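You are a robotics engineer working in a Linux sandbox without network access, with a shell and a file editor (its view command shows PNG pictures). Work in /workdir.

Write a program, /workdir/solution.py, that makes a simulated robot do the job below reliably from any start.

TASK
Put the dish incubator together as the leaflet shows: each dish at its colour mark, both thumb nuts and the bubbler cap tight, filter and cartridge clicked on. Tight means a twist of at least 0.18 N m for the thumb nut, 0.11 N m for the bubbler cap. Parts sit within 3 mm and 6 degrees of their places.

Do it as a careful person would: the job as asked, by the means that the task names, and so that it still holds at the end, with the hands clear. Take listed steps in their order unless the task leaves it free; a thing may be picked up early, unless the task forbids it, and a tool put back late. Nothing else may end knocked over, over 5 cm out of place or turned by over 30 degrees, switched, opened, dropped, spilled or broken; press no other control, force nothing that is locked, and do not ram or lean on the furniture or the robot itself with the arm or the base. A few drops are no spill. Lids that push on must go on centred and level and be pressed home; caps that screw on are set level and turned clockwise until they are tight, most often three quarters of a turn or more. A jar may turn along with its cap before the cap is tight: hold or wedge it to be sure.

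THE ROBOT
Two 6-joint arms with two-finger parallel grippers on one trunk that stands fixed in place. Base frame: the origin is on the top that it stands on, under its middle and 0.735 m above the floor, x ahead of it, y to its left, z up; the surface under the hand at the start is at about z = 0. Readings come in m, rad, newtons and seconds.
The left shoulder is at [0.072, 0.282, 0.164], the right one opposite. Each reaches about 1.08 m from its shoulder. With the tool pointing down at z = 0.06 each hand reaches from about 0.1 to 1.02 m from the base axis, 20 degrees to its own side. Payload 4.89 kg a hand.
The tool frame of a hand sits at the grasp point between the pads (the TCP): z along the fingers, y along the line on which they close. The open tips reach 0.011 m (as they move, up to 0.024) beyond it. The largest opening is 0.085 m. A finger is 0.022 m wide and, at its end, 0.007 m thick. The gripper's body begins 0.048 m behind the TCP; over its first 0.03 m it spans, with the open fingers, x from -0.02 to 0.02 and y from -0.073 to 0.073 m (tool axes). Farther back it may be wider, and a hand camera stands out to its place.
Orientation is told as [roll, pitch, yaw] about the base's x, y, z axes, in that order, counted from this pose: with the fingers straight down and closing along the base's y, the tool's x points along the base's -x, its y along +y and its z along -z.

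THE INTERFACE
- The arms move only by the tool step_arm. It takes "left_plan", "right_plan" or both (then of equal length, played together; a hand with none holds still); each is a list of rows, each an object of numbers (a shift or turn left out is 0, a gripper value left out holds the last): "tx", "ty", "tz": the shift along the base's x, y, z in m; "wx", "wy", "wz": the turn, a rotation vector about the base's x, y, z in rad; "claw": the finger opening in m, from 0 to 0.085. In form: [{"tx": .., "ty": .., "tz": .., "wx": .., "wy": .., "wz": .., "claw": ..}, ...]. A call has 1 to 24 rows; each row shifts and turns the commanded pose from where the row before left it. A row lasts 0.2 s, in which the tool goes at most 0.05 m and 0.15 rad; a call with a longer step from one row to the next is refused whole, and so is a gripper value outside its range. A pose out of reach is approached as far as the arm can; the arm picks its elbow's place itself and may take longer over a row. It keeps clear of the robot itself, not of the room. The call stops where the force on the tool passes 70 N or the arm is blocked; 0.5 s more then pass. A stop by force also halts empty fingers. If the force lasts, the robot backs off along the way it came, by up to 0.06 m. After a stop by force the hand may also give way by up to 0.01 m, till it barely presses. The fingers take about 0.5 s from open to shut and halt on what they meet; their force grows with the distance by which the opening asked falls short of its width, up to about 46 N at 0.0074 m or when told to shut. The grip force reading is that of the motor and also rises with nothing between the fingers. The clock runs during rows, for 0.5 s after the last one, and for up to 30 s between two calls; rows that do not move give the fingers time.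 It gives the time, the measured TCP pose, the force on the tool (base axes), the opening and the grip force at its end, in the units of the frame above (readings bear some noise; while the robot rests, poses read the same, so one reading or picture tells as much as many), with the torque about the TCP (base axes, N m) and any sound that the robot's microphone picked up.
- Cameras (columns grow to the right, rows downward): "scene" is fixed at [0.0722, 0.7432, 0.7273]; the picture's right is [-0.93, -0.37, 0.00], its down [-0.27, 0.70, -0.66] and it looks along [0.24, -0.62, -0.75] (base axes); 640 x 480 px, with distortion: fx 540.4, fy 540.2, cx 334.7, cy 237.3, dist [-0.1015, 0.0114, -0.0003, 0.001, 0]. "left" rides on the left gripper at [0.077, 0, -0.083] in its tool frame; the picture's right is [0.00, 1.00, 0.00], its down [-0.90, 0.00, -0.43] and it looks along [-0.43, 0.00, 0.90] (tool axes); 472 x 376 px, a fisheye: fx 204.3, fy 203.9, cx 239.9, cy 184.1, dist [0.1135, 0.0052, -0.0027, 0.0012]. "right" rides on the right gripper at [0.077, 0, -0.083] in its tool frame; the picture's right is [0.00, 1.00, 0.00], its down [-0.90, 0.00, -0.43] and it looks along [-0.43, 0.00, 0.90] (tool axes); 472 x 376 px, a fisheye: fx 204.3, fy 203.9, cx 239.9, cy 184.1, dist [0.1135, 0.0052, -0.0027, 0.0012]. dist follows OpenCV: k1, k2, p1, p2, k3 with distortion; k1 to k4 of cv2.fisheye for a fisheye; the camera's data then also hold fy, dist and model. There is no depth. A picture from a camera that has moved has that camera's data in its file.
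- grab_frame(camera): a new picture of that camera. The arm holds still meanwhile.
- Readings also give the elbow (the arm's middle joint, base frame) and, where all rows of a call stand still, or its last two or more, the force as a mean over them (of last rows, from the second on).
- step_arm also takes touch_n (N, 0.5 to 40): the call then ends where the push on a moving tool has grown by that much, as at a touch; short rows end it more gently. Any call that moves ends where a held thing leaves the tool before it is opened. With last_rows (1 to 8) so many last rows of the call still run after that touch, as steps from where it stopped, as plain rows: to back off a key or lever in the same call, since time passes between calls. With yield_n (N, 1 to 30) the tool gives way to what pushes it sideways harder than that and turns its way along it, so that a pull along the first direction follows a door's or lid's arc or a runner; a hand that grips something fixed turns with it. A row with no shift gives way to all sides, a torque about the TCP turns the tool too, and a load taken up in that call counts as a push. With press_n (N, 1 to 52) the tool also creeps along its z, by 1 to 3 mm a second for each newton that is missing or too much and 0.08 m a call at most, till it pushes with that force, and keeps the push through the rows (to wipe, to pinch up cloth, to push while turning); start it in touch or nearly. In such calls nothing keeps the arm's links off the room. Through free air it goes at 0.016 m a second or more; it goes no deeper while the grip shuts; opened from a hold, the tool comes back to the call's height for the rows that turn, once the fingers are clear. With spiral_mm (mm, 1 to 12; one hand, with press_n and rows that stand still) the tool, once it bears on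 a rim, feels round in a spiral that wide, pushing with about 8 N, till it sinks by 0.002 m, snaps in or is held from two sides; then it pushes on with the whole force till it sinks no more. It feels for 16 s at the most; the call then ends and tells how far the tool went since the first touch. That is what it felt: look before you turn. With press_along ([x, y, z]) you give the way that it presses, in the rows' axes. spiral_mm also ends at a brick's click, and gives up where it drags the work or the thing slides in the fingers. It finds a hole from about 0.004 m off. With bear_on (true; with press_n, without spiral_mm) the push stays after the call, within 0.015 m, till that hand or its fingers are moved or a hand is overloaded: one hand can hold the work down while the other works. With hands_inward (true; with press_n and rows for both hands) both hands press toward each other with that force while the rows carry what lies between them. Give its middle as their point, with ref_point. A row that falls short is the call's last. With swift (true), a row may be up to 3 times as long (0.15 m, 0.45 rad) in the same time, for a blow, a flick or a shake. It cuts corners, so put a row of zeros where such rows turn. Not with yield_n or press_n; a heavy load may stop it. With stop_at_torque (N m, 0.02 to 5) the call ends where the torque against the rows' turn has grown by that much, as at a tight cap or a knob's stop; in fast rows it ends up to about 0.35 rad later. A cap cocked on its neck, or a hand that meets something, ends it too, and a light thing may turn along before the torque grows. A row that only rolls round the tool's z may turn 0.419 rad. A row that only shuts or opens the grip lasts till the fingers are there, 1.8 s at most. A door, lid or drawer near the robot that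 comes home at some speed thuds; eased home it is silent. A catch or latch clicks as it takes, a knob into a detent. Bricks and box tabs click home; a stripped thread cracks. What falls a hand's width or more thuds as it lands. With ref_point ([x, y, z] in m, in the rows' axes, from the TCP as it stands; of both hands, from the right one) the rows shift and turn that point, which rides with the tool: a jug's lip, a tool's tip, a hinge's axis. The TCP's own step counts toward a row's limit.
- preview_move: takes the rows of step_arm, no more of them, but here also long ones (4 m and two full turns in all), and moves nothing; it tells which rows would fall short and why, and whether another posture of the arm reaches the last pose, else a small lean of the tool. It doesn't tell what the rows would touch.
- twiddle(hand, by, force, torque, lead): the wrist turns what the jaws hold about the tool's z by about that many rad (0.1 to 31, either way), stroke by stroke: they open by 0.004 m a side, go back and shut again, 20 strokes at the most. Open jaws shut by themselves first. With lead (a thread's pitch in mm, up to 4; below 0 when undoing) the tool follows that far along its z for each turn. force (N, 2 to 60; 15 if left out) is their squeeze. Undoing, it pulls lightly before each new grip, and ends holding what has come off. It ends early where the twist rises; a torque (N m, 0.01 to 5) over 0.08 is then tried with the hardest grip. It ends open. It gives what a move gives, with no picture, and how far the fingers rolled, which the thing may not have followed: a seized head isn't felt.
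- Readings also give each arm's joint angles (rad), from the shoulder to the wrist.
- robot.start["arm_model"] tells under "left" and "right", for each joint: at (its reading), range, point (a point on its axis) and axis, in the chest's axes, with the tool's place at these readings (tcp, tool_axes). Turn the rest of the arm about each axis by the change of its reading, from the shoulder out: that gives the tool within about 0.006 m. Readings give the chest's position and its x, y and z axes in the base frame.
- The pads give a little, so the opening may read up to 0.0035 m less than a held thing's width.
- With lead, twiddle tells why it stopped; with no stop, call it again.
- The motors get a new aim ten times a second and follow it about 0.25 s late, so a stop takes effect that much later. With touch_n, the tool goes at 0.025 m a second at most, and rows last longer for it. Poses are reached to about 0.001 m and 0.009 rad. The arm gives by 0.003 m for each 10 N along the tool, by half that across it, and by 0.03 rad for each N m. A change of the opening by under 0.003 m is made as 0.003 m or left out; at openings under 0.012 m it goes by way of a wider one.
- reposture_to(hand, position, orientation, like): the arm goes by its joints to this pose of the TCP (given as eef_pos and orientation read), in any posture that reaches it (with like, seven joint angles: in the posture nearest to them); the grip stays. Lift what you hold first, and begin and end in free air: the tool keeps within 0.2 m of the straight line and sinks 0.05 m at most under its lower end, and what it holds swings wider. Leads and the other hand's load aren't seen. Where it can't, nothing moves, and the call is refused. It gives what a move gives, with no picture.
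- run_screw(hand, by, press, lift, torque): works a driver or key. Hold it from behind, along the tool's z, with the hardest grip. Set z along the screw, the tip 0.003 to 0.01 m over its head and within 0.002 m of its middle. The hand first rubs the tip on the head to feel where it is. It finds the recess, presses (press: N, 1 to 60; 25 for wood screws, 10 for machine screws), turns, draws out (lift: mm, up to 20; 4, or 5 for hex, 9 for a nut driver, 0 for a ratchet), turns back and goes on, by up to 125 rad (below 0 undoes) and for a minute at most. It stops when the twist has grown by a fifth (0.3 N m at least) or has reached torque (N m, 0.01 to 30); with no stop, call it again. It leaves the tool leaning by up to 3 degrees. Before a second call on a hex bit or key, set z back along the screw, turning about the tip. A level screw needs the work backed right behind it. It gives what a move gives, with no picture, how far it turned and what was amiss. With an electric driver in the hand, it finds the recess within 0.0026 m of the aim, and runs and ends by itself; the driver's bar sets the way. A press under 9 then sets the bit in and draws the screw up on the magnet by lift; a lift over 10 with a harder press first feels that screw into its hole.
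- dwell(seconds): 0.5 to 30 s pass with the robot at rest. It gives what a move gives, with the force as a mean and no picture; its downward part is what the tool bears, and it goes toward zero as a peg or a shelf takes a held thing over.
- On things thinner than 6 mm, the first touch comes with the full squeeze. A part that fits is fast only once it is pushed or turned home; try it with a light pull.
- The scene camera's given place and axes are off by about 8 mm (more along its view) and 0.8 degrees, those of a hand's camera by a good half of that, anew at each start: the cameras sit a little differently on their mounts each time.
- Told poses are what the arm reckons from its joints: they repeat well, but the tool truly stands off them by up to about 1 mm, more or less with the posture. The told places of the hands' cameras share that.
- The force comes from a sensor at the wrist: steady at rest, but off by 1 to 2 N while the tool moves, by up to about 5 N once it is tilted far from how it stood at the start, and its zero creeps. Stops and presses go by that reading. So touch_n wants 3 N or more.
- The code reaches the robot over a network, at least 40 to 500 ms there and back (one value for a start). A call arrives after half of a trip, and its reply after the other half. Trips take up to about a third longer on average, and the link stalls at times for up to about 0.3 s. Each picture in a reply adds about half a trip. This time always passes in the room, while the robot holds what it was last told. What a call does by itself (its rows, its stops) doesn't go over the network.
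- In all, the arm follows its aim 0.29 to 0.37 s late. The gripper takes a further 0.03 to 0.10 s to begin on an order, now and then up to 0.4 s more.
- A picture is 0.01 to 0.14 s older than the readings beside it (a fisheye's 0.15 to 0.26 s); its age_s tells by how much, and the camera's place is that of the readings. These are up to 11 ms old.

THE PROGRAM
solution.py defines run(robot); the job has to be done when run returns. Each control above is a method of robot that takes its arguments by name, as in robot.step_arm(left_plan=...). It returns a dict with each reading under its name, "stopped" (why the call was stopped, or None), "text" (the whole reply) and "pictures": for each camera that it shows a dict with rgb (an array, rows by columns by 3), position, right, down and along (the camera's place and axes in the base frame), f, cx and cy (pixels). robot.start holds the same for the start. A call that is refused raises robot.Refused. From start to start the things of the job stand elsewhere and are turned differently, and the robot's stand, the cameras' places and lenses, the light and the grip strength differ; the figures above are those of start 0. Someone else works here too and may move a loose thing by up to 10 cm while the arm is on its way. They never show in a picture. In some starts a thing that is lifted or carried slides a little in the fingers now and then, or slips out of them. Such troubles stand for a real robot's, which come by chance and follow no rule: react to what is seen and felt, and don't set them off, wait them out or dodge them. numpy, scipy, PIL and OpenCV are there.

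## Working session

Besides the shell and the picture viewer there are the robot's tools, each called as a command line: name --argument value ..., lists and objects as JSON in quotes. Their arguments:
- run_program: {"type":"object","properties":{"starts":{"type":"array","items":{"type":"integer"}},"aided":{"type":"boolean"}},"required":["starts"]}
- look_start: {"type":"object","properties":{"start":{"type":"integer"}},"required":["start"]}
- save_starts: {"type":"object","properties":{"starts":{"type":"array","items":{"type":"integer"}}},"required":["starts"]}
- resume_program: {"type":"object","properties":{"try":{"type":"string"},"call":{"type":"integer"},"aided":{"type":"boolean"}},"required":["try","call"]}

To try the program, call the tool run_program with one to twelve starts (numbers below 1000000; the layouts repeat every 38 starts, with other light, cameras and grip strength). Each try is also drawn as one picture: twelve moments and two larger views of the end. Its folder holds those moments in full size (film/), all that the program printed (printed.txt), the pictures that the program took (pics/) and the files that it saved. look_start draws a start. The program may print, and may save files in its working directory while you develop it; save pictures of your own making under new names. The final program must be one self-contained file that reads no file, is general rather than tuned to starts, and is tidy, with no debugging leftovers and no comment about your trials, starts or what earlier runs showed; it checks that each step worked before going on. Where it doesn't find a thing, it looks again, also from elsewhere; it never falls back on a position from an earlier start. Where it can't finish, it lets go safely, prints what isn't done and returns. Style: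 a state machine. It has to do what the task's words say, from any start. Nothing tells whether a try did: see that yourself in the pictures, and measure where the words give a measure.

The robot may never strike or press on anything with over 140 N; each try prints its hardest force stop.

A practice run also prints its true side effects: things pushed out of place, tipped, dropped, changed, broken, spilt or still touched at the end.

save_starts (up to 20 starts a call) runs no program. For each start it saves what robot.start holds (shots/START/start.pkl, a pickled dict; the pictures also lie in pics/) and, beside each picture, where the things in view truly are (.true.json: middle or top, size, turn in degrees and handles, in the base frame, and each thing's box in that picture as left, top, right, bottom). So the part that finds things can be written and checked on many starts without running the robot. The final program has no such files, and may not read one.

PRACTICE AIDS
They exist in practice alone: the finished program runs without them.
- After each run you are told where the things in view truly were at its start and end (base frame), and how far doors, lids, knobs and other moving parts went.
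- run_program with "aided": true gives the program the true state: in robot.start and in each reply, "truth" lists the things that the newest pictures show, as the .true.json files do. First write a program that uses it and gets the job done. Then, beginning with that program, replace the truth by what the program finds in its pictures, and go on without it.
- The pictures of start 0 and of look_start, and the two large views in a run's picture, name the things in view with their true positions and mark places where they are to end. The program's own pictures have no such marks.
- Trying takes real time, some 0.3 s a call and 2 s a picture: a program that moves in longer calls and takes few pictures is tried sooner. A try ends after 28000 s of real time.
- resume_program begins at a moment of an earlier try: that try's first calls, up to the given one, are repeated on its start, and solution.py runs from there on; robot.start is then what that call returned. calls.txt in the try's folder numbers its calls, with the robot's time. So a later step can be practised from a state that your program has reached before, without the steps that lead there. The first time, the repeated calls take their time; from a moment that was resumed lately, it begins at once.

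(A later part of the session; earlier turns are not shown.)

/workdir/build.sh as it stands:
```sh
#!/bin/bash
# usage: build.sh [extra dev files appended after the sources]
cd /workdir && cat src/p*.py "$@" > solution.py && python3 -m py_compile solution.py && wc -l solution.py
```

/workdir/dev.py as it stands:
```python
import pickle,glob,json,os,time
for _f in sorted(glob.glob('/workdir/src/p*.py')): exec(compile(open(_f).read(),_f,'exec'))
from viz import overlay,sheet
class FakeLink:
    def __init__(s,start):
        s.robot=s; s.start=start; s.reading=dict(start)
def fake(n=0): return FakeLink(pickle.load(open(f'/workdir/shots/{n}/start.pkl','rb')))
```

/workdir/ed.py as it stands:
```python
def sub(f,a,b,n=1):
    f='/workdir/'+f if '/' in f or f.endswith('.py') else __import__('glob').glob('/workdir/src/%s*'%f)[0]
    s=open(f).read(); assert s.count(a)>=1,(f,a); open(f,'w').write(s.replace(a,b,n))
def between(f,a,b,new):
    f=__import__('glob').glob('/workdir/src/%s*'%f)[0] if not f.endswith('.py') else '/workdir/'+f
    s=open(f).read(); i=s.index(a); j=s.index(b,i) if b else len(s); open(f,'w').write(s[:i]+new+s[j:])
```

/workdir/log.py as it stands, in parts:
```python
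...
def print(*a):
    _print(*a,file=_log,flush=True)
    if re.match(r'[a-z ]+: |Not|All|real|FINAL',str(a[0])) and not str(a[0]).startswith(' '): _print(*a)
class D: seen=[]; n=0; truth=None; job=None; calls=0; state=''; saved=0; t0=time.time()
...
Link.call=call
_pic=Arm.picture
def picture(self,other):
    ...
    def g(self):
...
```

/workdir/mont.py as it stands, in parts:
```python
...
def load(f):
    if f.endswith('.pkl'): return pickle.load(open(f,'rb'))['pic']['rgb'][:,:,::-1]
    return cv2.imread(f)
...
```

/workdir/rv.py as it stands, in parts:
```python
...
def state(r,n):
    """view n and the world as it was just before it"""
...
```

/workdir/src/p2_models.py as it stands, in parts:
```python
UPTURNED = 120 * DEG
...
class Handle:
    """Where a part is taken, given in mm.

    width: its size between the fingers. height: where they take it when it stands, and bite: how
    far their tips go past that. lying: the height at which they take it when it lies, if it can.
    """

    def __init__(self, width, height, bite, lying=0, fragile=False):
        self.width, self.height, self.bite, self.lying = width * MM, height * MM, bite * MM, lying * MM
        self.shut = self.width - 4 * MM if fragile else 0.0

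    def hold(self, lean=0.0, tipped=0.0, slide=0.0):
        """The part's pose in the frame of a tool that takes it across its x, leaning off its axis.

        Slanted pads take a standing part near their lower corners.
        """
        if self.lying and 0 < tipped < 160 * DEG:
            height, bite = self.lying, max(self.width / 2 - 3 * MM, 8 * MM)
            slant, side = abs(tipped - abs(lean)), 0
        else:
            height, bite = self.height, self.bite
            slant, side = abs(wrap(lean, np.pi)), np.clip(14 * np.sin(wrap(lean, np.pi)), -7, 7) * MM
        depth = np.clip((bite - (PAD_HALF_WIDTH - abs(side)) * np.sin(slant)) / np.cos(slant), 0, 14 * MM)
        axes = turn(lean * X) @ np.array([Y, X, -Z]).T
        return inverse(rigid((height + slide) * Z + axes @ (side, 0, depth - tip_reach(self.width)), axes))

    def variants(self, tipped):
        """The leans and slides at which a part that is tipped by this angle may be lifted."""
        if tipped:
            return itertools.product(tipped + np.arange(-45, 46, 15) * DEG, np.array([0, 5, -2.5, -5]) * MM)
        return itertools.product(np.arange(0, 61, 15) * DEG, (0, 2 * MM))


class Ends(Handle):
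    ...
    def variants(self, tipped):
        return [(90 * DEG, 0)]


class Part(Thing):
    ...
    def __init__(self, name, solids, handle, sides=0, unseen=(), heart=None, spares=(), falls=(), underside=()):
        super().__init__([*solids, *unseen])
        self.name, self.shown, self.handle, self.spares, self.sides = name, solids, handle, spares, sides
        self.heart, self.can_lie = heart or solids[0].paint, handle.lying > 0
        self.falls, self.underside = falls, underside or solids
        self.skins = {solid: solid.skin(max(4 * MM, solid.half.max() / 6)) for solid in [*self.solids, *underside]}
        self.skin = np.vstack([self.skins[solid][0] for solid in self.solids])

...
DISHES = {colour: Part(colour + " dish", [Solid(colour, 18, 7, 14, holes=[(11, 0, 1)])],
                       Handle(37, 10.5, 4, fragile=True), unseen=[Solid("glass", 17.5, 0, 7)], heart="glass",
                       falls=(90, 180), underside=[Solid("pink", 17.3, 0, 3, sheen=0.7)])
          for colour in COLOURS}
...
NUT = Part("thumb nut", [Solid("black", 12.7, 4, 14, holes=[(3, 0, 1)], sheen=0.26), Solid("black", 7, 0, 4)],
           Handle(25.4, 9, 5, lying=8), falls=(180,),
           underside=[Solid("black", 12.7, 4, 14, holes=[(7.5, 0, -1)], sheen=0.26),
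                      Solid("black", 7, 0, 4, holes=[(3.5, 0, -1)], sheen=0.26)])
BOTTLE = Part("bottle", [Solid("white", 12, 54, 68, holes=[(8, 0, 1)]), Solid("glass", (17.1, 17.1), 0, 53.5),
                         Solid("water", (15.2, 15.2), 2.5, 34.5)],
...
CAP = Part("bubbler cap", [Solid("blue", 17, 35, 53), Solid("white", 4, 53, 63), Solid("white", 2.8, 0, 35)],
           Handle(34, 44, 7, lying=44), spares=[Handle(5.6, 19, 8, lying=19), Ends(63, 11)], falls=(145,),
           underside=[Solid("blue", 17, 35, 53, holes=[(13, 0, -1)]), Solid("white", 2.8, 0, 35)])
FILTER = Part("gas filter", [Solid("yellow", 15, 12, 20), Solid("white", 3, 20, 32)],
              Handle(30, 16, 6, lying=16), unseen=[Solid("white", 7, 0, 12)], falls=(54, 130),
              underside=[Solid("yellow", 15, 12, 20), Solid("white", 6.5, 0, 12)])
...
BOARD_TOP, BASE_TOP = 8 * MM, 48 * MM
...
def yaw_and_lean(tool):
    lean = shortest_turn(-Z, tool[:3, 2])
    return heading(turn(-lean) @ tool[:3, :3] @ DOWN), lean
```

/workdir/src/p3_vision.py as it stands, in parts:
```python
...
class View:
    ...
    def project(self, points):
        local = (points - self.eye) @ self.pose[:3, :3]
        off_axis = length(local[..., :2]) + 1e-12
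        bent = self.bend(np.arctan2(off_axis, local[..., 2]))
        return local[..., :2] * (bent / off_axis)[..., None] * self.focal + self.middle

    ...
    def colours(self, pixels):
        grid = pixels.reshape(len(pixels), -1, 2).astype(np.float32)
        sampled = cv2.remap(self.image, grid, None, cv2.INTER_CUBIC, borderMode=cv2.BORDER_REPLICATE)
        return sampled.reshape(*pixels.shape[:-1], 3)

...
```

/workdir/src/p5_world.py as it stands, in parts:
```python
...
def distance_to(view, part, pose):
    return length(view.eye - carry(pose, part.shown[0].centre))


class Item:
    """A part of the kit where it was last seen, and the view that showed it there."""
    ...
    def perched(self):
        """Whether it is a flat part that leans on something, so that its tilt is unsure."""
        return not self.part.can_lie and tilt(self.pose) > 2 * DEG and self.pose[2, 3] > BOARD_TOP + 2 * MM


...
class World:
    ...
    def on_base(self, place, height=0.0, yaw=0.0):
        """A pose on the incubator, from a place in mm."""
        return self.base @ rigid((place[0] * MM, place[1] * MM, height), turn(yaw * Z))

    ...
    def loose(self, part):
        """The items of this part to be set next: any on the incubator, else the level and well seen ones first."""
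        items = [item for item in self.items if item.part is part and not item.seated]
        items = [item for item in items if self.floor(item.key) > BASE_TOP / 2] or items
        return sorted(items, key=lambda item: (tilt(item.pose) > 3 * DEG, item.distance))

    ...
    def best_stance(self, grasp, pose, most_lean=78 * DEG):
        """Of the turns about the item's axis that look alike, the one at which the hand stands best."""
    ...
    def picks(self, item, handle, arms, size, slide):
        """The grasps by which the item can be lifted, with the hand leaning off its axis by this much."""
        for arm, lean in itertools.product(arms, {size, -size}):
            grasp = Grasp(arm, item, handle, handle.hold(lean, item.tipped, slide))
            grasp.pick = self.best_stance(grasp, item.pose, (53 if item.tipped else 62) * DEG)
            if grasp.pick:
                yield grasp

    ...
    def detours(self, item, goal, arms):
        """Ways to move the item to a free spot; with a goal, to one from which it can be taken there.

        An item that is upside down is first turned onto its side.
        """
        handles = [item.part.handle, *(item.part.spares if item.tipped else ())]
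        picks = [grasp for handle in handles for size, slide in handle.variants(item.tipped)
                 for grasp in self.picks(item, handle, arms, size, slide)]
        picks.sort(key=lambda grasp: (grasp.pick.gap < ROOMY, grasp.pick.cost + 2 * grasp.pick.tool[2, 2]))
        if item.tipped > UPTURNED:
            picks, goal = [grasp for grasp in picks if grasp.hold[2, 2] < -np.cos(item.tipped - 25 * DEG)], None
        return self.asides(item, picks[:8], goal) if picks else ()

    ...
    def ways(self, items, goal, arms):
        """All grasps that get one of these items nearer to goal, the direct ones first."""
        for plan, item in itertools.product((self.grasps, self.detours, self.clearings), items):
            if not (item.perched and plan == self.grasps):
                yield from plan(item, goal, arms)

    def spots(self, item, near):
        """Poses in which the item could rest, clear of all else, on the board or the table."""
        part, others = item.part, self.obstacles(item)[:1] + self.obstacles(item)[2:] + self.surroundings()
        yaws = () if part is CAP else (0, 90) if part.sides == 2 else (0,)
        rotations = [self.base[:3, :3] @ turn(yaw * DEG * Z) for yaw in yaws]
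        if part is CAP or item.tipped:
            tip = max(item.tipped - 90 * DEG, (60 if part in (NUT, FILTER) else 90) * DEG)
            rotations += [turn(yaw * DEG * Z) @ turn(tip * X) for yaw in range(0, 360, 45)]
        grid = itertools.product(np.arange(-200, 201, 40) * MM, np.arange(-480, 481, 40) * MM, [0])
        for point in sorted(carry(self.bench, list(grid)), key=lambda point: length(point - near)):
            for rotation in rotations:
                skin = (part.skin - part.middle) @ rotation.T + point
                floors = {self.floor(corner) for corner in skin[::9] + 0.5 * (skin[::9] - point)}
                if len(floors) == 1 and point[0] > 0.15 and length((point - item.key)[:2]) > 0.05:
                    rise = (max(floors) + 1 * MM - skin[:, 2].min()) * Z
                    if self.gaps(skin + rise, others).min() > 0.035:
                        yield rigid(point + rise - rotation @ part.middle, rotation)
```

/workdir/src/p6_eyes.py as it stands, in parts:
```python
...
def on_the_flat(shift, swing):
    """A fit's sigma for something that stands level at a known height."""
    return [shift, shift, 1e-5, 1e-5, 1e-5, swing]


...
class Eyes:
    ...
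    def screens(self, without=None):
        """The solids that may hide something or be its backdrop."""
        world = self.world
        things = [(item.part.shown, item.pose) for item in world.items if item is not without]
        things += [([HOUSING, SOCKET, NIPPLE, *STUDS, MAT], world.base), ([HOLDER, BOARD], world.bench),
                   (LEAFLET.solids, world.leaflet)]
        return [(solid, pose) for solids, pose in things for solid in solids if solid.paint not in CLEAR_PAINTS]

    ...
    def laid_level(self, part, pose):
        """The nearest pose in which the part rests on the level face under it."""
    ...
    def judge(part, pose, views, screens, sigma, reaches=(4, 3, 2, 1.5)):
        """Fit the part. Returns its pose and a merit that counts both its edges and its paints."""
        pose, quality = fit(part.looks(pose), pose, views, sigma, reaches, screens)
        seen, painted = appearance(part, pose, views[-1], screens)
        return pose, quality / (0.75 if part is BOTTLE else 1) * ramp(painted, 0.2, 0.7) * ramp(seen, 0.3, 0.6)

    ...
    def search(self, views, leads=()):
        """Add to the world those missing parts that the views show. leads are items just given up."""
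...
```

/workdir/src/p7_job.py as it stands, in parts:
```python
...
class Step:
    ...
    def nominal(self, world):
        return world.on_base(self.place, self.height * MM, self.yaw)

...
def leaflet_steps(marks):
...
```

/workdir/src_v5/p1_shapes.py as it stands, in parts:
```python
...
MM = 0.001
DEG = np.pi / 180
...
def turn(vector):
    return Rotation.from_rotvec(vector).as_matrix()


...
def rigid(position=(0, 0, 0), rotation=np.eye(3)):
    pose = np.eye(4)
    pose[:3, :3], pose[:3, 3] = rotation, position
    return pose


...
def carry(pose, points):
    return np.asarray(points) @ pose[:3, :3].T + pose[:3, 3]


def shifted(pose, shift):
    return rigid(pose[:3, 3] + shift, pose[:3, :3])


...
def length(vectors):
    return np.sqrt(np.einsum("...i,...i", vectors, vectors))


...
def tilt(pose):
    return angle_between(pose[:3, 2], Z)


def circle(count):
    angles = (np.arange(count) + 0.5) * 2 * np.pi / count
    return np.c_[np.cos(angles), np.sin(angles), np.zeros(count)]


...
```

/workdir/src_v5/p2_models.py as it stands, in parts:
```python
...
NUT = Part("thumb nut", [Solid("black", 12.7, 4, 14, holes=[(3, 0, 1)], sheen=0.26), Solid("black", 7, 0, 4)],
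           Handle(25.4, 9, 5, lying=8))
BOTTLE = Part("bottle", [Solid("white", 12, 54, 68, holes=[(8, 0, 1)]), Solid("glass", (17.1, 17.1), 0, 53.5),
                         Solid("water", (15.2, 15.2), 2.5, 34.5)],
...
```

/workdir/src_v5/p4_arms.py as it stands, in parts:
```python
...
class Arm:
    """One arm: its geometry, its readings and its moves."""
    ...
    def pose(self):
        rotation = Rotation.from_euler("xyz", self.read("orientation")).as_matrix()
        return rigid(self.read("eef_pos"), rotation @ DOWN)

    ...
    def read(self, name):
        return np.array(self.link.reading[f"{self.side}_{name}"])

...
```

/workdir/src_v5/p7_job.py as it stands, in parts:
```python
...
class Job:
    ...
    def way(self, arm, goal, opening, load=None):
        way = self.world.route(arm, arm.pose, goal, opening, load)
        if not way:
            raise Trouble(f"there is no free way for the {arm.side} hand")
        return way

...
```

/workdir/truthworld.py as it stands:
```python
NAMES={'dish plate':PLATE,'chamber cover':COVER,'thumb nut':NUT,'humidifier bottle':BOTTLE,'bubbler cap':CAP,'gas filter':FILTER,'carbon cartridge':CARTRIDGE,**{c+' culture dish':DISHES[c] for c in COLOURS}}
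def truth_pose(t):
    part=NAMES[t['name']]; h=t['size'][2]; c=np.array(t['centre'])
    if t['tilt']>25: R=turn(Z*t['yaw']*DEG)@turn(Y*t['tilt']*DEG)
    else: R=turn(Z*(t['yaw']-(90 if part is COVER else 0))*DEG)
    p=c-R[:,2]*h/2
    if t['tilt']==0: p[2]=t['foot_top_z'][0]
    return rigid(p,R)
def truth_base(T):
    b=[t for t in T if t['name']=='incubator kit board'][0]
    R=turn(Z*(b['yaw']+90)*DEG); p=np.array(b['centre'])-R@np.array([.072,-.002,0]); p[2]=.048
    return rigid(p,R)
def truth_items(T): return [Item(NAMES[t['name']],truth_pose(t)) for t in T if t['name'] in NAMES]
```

```bash
cd /workdir; cat > t51.py <<'E'
from rv import *
np.set_printoptions(precision=2)
def prof(v,c):
    return np.array([np.median(v.colours(v.project(c+r*MM*circle(24))).mean(-1)) for r in np.arange(3,13)])
for n in (55,56,57):
    v,w,e=state('028_start83',n); p=rigid((.247,.131,.086)); q,m=e.judge(NUT,p,[v],e.screens(),on_the_flat(3*MM,DEG))
    for z in (14,12): P=prof(v,carry(q,(0,0,z*MM))); print(n,z,P/P[7])
A=[]
for f in sorted(glob.glob('runs/02[789]*/v0[345]?.pkl')):
    x=pickle.load(open(f,'rb'))
    if x['part']!='thumb nut' or x['label'] not in('inspect','approach'): continue
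    v,w,e=state(f.split('/')[1],int(f[-7:-4]))
    for it in w.loose(NUT):
        q,m=e.judge(NUT,it.pose,[v],e.screens(it),on_the_flat(3*MM,DEG))
        if m>.4 and tilt(q)<.1 and distance_to(v,NUT,q)<.24: P=prof(v,carry(q,(0,0,14*MM))); A.append(P/P[7])
A=np.array(A); print(len(A)); print(np.percentile(A,[0,2,50,98],axis=0))
E
python3 t51.py
```

```text
55 14 [0.74 1.02 0.97 0.96 0.93 0.95 1.   1.   1.01 1.  ]
55 12 [0.77 1.02 0.95 0.95 0.96 0.95 1.01 1.   1.04 1.05]
56 14 [0.86 0.98 0.95 0.94 0.94 0.91 0.91 1.   1.11 1.44]
56 12 [0.78 0.97 1.01 0.98 0.95 0.93 0.97 1.   1.1  1.3 ]
57 14 [0.68 0.98 1.12 1.05 1.   0.96 1.01 1.   0.9  0.91]
57 12 [0.46 0.87 1.16 1.05 0.83 0.94 0.99 1.   0.89 0.89]
149
[[0.1  0.64 0.66 0.78 0.89 0.94 0.95 1.   0.87 0.93]
 [0.18 0.72 0.92 0.95 0.95 0.96 0.97 1.   0.91 0.97]
 [0.38 0.81 1.02 1.01 1.01 1.01 1.01 1.   0.99 1.1 ]
 [0.78 0.91 1.08 1.07 1.09 1.07 1.05 1.   1.12 1.71]]
```

```bash
cd /workdir; cat > /tmp/e.py <<'E'
import sys; sys.path.insert(0,'/workdir')
from ed import *
between('p2','           Handle(25.4, 9, 5, lying=8), falls','BOTTLE = ','           Handle(25.4, 9, 5, lying=8))\n')
sub('p5','tip = max(item.tipped - 90 * DEG, (60 if part in (NUT, FILTER) else 90) * DEG)','tip = (60 if part in (NUT, FILTER) else 90) * DEG  # on their rims they could fall either way')
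E
python3 /tmp/e.py; cat > t52.py <<'E'
from rv import *
def chain(r,n,part,pose=None):
    v,w,e=state(r,n); w.upset.add(part); w.items=[i for i in w.items if i.seated or i.part is not part]
    if pose is None: e.search([v])
    else: w.items.append(Item(part,e.laid_level(part,pose(w))))
    st=[s for s in leaflet_steps(e.marks) if s.part is part][0]; goal=shifted(st.nominal(w),st.loose*MM*Z); it=w.loose(part)[0]
    for k in range(4):
        t=time.time(); g=next(w.ways([it],goal,w.arms[::-1]),None)
        if not g: print(part.name,'NONE',round(tilt(it.pose)/DEG),'%.0fs'%(time.time()-t)); return
        print(g.item.part.name,'tilt %d'%round(tilt(g.item.pose)/DEG),g.arm.side,'w%d lean %.0f/%.0f gap %.1f/%.1f'%(g.handle.width/MM,*(length(yaw_and_lean(p.tool)[1])/DEG for p in (g.pick,g.place)),g.pick.gap/MM,g.place.gap/MM),g.aside,'%.0fs'%(time.time()-t))
        if not g.aside: return
        g.item.pose=e.laid_level(g.item.part,g.place.tool@g.hold)
chain('029_start124',57,CAP); chain('029_start83',26,DISHES['red']); chain('027_start106',42,FILTER)
for y in (0,2,4): chain('027_start106',42,FILTER,lambda w: w.on_base((150,-200),-.03,y)@rigid(rotation=turn(130*DEG*X)))
chain('029_start83',26,DISHES['red'],lambda w: w.on_base((150,-100),-.03)@rigid(rotation=turn(180*DEG*X)))
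E
python3 t52.py
```

```text
bubbler cap tilt 145 right w5 lean 30/25 gap 9.5/9.5 True 3s
bubbler cap tilt 90 right w34 lean 15/75 gap 5.7/10.0 False 0s
red dish tilt 180 right w37 lean 30/60 gap 7.1/3.4 True 23s
red dish tilt 90 right w37 lean 15/15 gap 10.8/7.6 True 2s
red dish tilt 90 left w37 lean 15/15 gap 10.8/10.8 True 2s
red dish tilt 90 left w37 lean 15/15 gap 10.8/10.8 True 2s
gas filter tilt 54 right w30 lean 24/30 gap 2.4/10.0 False 1s
gas filter NONE 130 6s
gas filter NONE 130 4s
gas filter NONE 130 3s
red dish tilt 180 right w37 lean 30/60 gap 7.1/3.4 True 18s
red dish tilt 90 right w37 lean 15/15 gap 10.8/10.8 True 2s
red dish tilt 90 left w37 lean 15/15 gap 10.8/10.8 True 2s
red dish tilt 90 left w37 lean 15/15 gap 10.8/10.8 True 2s
```

```bash
cd /workdir; cat > /tmp/e.py <<'E'
import sys; sys.path.insert(0,'/workdir')
from ed import *
sub('p5','return not self.part.can_lie and tilt(self.pose) > 2 * DEG and self.pose[2, 3] > BOARD_TOP + 2 * MM','''leans = not self.part.can_lie and not self.tipped and tilt(self.pose) > 2 * DEG
        return leans and self.pose[2, 3] > BOARD_TOP + 2 * MM''')
sub('p5','*(item.part.spares if item.tipped else ())]','*(item.part.spares if 0 < item.tipped < UPTURNED else ())]')
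E
python3 /tmp/e.py; sed -i 's/w.on_base((150,-200)/w.on_base((150,50)/' t52.py; python3 t52.py
```

```text
bubbler cap tilt 145 right w34 lean 30/25 gap 2.5/6.9 True 2s
bubbler cap tilt 90 right w34 lean 15/75 gap 5.7/10.0 False 0s
red dish tilt 180 right w37 lean 30/60 gap 7.1/3.4 True 23s
red dish tilt 90 right w37 lean 45/45 gap 6.0/4.5 False 1s
gas filter tilt 54 right w30 lean 24/30 gap 2.4/10.0 False 1s
gas filter NONE 130 7s
gas filter NONE 130 4s
gas filter NONE 130 1s
red dish tilt 180 right w37 lean 30/60 gap 7.1/3.4 True 18s
red dish tilt 90 right w37 lean 45/45 gap 6.0/4.5 False 1s
```

```bash
cd /workdir; python3 - <<'E'
from rv import *
v,w,e=state('027_start106',42); part=FILTER; w.upset.add(part); w.items=[i for i in w.items if i.part is not part]
it=Item(part,e.laid_level(part,w.on_base((100,250),-.03,0)@rigid(rotation=turn(130*DEG*X)))); w.items.append(it); print(it.key/MM)
for size,slide in part.handle.variants(it.tipped):
    G=list(w.picks(it,part.handle,w.arms[:1],size,slide))
    if G:
        sp=[w.best_stance(G[0],s,62*DEG) for s in itertools.islice(w.spots(it,it.key),18)]
        print(round(size/DEG),slide,'%.1f'%(G[0].pick.gap/MM),[round(s.gap/MM,1) for s in sp if s][:1],end=' | ')
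E
```

```text
[334.4 334.   20.7]
100 -0.0025 4.3 [] | 100 -0.005 5.9 [] | 115 -0.0025 4.7 [] | 115 -0.005 6.3 [] | 130 -0.0025 4.9 [] | 130 -0.005 6.5 [] | 145 -0.0025 4.7 [] | 145 -0.005 6.3 [] | 160 -0.0025 4.3 [] | 160 -0.005 5.9 [] | 175 -0.0025 3.8 [] | 175 -0.005 5.4 [] | 
```

```bash
cd /workdir; cat > /tmp/e.py <<'E'
import sys; sys.path.insert(0,'/workdir')
from ed import *
sub('p2','far their tips go past that. lying: the height at which they take it when it lies, if it can.','far their tips go past that. lying: height and bite for when it lies, if it can.')
sub('p2','lying=0, fragile=False):\n        self.width, self.height, self.bite, self.lying = width * MM, height * MM, bite * MM, lying * MM','lying=(), fragile=False):\n        self.width, self.height, self.bite = width * MM, height * MM, bite * MM\n        self.lying = [size * MM for size in lying]')
sub('p2','height, bite = self.lying, max(self.width / 2 - 3 * MM, 8 * MM)','height, bite = self.lying')
sub('p2','handle.lying > 0','bool(handle.lying)')
for a,b in (('8)','(8, 9.7))'),('38)','(38, 14))'),('18)','(18, 14))'),('44)','(44, 14))'),('19)','(19, 8))'),('16)','(16, 9))'),('41)','(41, 10))'),('20)','(20, 10))')): sub('p2','lying='+a,'lying='+b)
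sub('log.py',"_pic=Arm.picture","""_fol=Arm.follow
def follow(self,way):
    try: return _fol(self,way)
    except Trouble:
        print('     follow miss',(self.pose-way[-1])[:3,3]/MM,'at',self.pose[:3,3]/MM,yaw_and_lean(self.pose)[0]/DEG,self.link.reading['text'][:900].replace('\\n',' ; ')); raise
Arm.follow=follow
_low=Arm.lower
def lower(self,goal):
    try: return _low(self,goal)
    except Trouble:
        print('     lower stop',(self.pose-goal)[:3,3]/MM,self.read('contact_force'),self.read('ft_torque')*100); raise
Arm.lower=lower
_pic=Arm.picture""")
E
python3 /tmp/e.py; python3 t52.py; cat mkresume.py; cat surv.py | head -20
```

```text
bubbler cap tilt 145 right w34 lean 30/25 gap 2.5/6.9 True 2s
bubbler cap tilt 90 right w34 lean 15/75 gap 5.7/10.0 False 0s
red dish tilt 180 right w37 lean 30/60 gap 7.1/3.4 True 22s
red dish tilt 90 right w37 lean 45/45 gap 6.0/4.5 False 1s
gas filter tilt 54 right w30 lean 24/30 gap 3.7/10.1 False 1s
gas filter tilt 130 left w30 lean 30/40 gap 8.9/3.9 True 4s
gas filter tilt 54 right w30 lean 24/30 gap 7.0/10.1 False 1s
gas filter tilt 130 left w30 lean 30/40 gap 8.9/3.9 True 2s
gas filter tilt 54 right w30 lean 24/30 gap 7.0/10.1 False 1s
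gas filter NONE 130 2s
red dish tilt 180 right w37 lean 30/60 gap 7.1/3.4 True 18s
red dish tilt 90 right w37 lean 45/45 gap 6.0/4.5 False 1s
"""mkresume.py RUN CALL -> resume.py (dev): makes survey load the state saved at that call"""
import sys,glob,base64
d=glob.glob('/workdir/runs/%s*'%sys.argv[1])[0]; b=base64.b64encode(open(d+'/s%03d.pkl'%int(sys.argv[2]),'rb').read())
open('/workdir/resume.py','w').write('''
import base64
_S=pickle.loads(base64.b64decode(%r))
def _survey(j):
    w=j.world; S=_S; D.job=j; D.calls=S['calls']; D.n=S['n']; w.base,w.bench,w.leaflet_shift,j.eyes.marks=S['base'],S['bench'],S['shift'],S['marks']
    for a,(e,wh) in zip(j.arms,S['cams']):
        a.camera.error,a.camera.white=e,wh
        if a.side==S['arm']: j.arm=a
    for name,pose,seated in S['items']:
        it=Item({p.name:p for p in KIT}[name],pose); it.seated=seated; w.items.append(it)
    j.steps=leaflet_steps(S['marks'])
    for s,(i,done,turns) in zip(j.steps,S['steps']): s.item=None if i is None else w.items[i]; s.done=done; s.turns=turns
    return j.choose
Job.survey=_survey
_run2=run
def run(robot):
    if 'arm_model' not in robot.start: robot.start['arm_model']=_S['model']
    _run2(robot)
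'''%b)

def _choose(j):
    w=j.world
    for part in (CAP,CARTRIDGE,NUT,FILTER,BOTTLE,PLATE,COVER):
        j.step=[s for s in j.steps if s.part is part][0]
        try:
            if not w.loose(part): j.seek()
            far=[i for i in w.loose(part) if i.distance>NEAR]
            if far and part is not COVER: j.look_at(far[0].key,(0.14,.17,.2))
        except Trouble as t: print('trouble: %s %s'%(part.name,t))
    save_state(j); print('still missing: %s'%[p.name for p in w.missing()])
    return None
Job.choose=_choose
def verdict(): pass
```

```bash
cd /workdir; ./build.sh log.py; python3 -c "
import ast;ast.parse(open('solution.py').read())"; python3 -m pyflakes solution.py 2>/dev/null | head; python3 t39.py 'dish|cap|filter|bottle' '029' 17 'false|off'
```

```text
2192 solution.py
[(('blue dish', 'good'), 2), (('bottle', 'false'), 3), (('bottle', 'good'), 7), (('bubbler cap', 'good'), 5), (('bubbler cap', 'missed'), 1), (('bubbler cap', 'off'), 1), (('dish plate', 'good'), 3), (('dish plate', 'missed'), 20), (('gas filter', 'good'), 13), (('green dish', 'good'), 5), (('red dish', 'good'), 3), (('yellow dish', 'good'), 4)]
bottle false 029_start108 17 check err[165.3 246.   47. ] tilt 90/90
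bubbler cap off 029_start124 62 seek err[8.4 4.  4.3] tilt 8/145
bottle false 029_start131 22 inspect err[-165.2 -359.2  -16.7] tilt 82/0
bottle false 029_start83 26 seek err[ 53.7  62.6 -12.9] tilt 90/14
```

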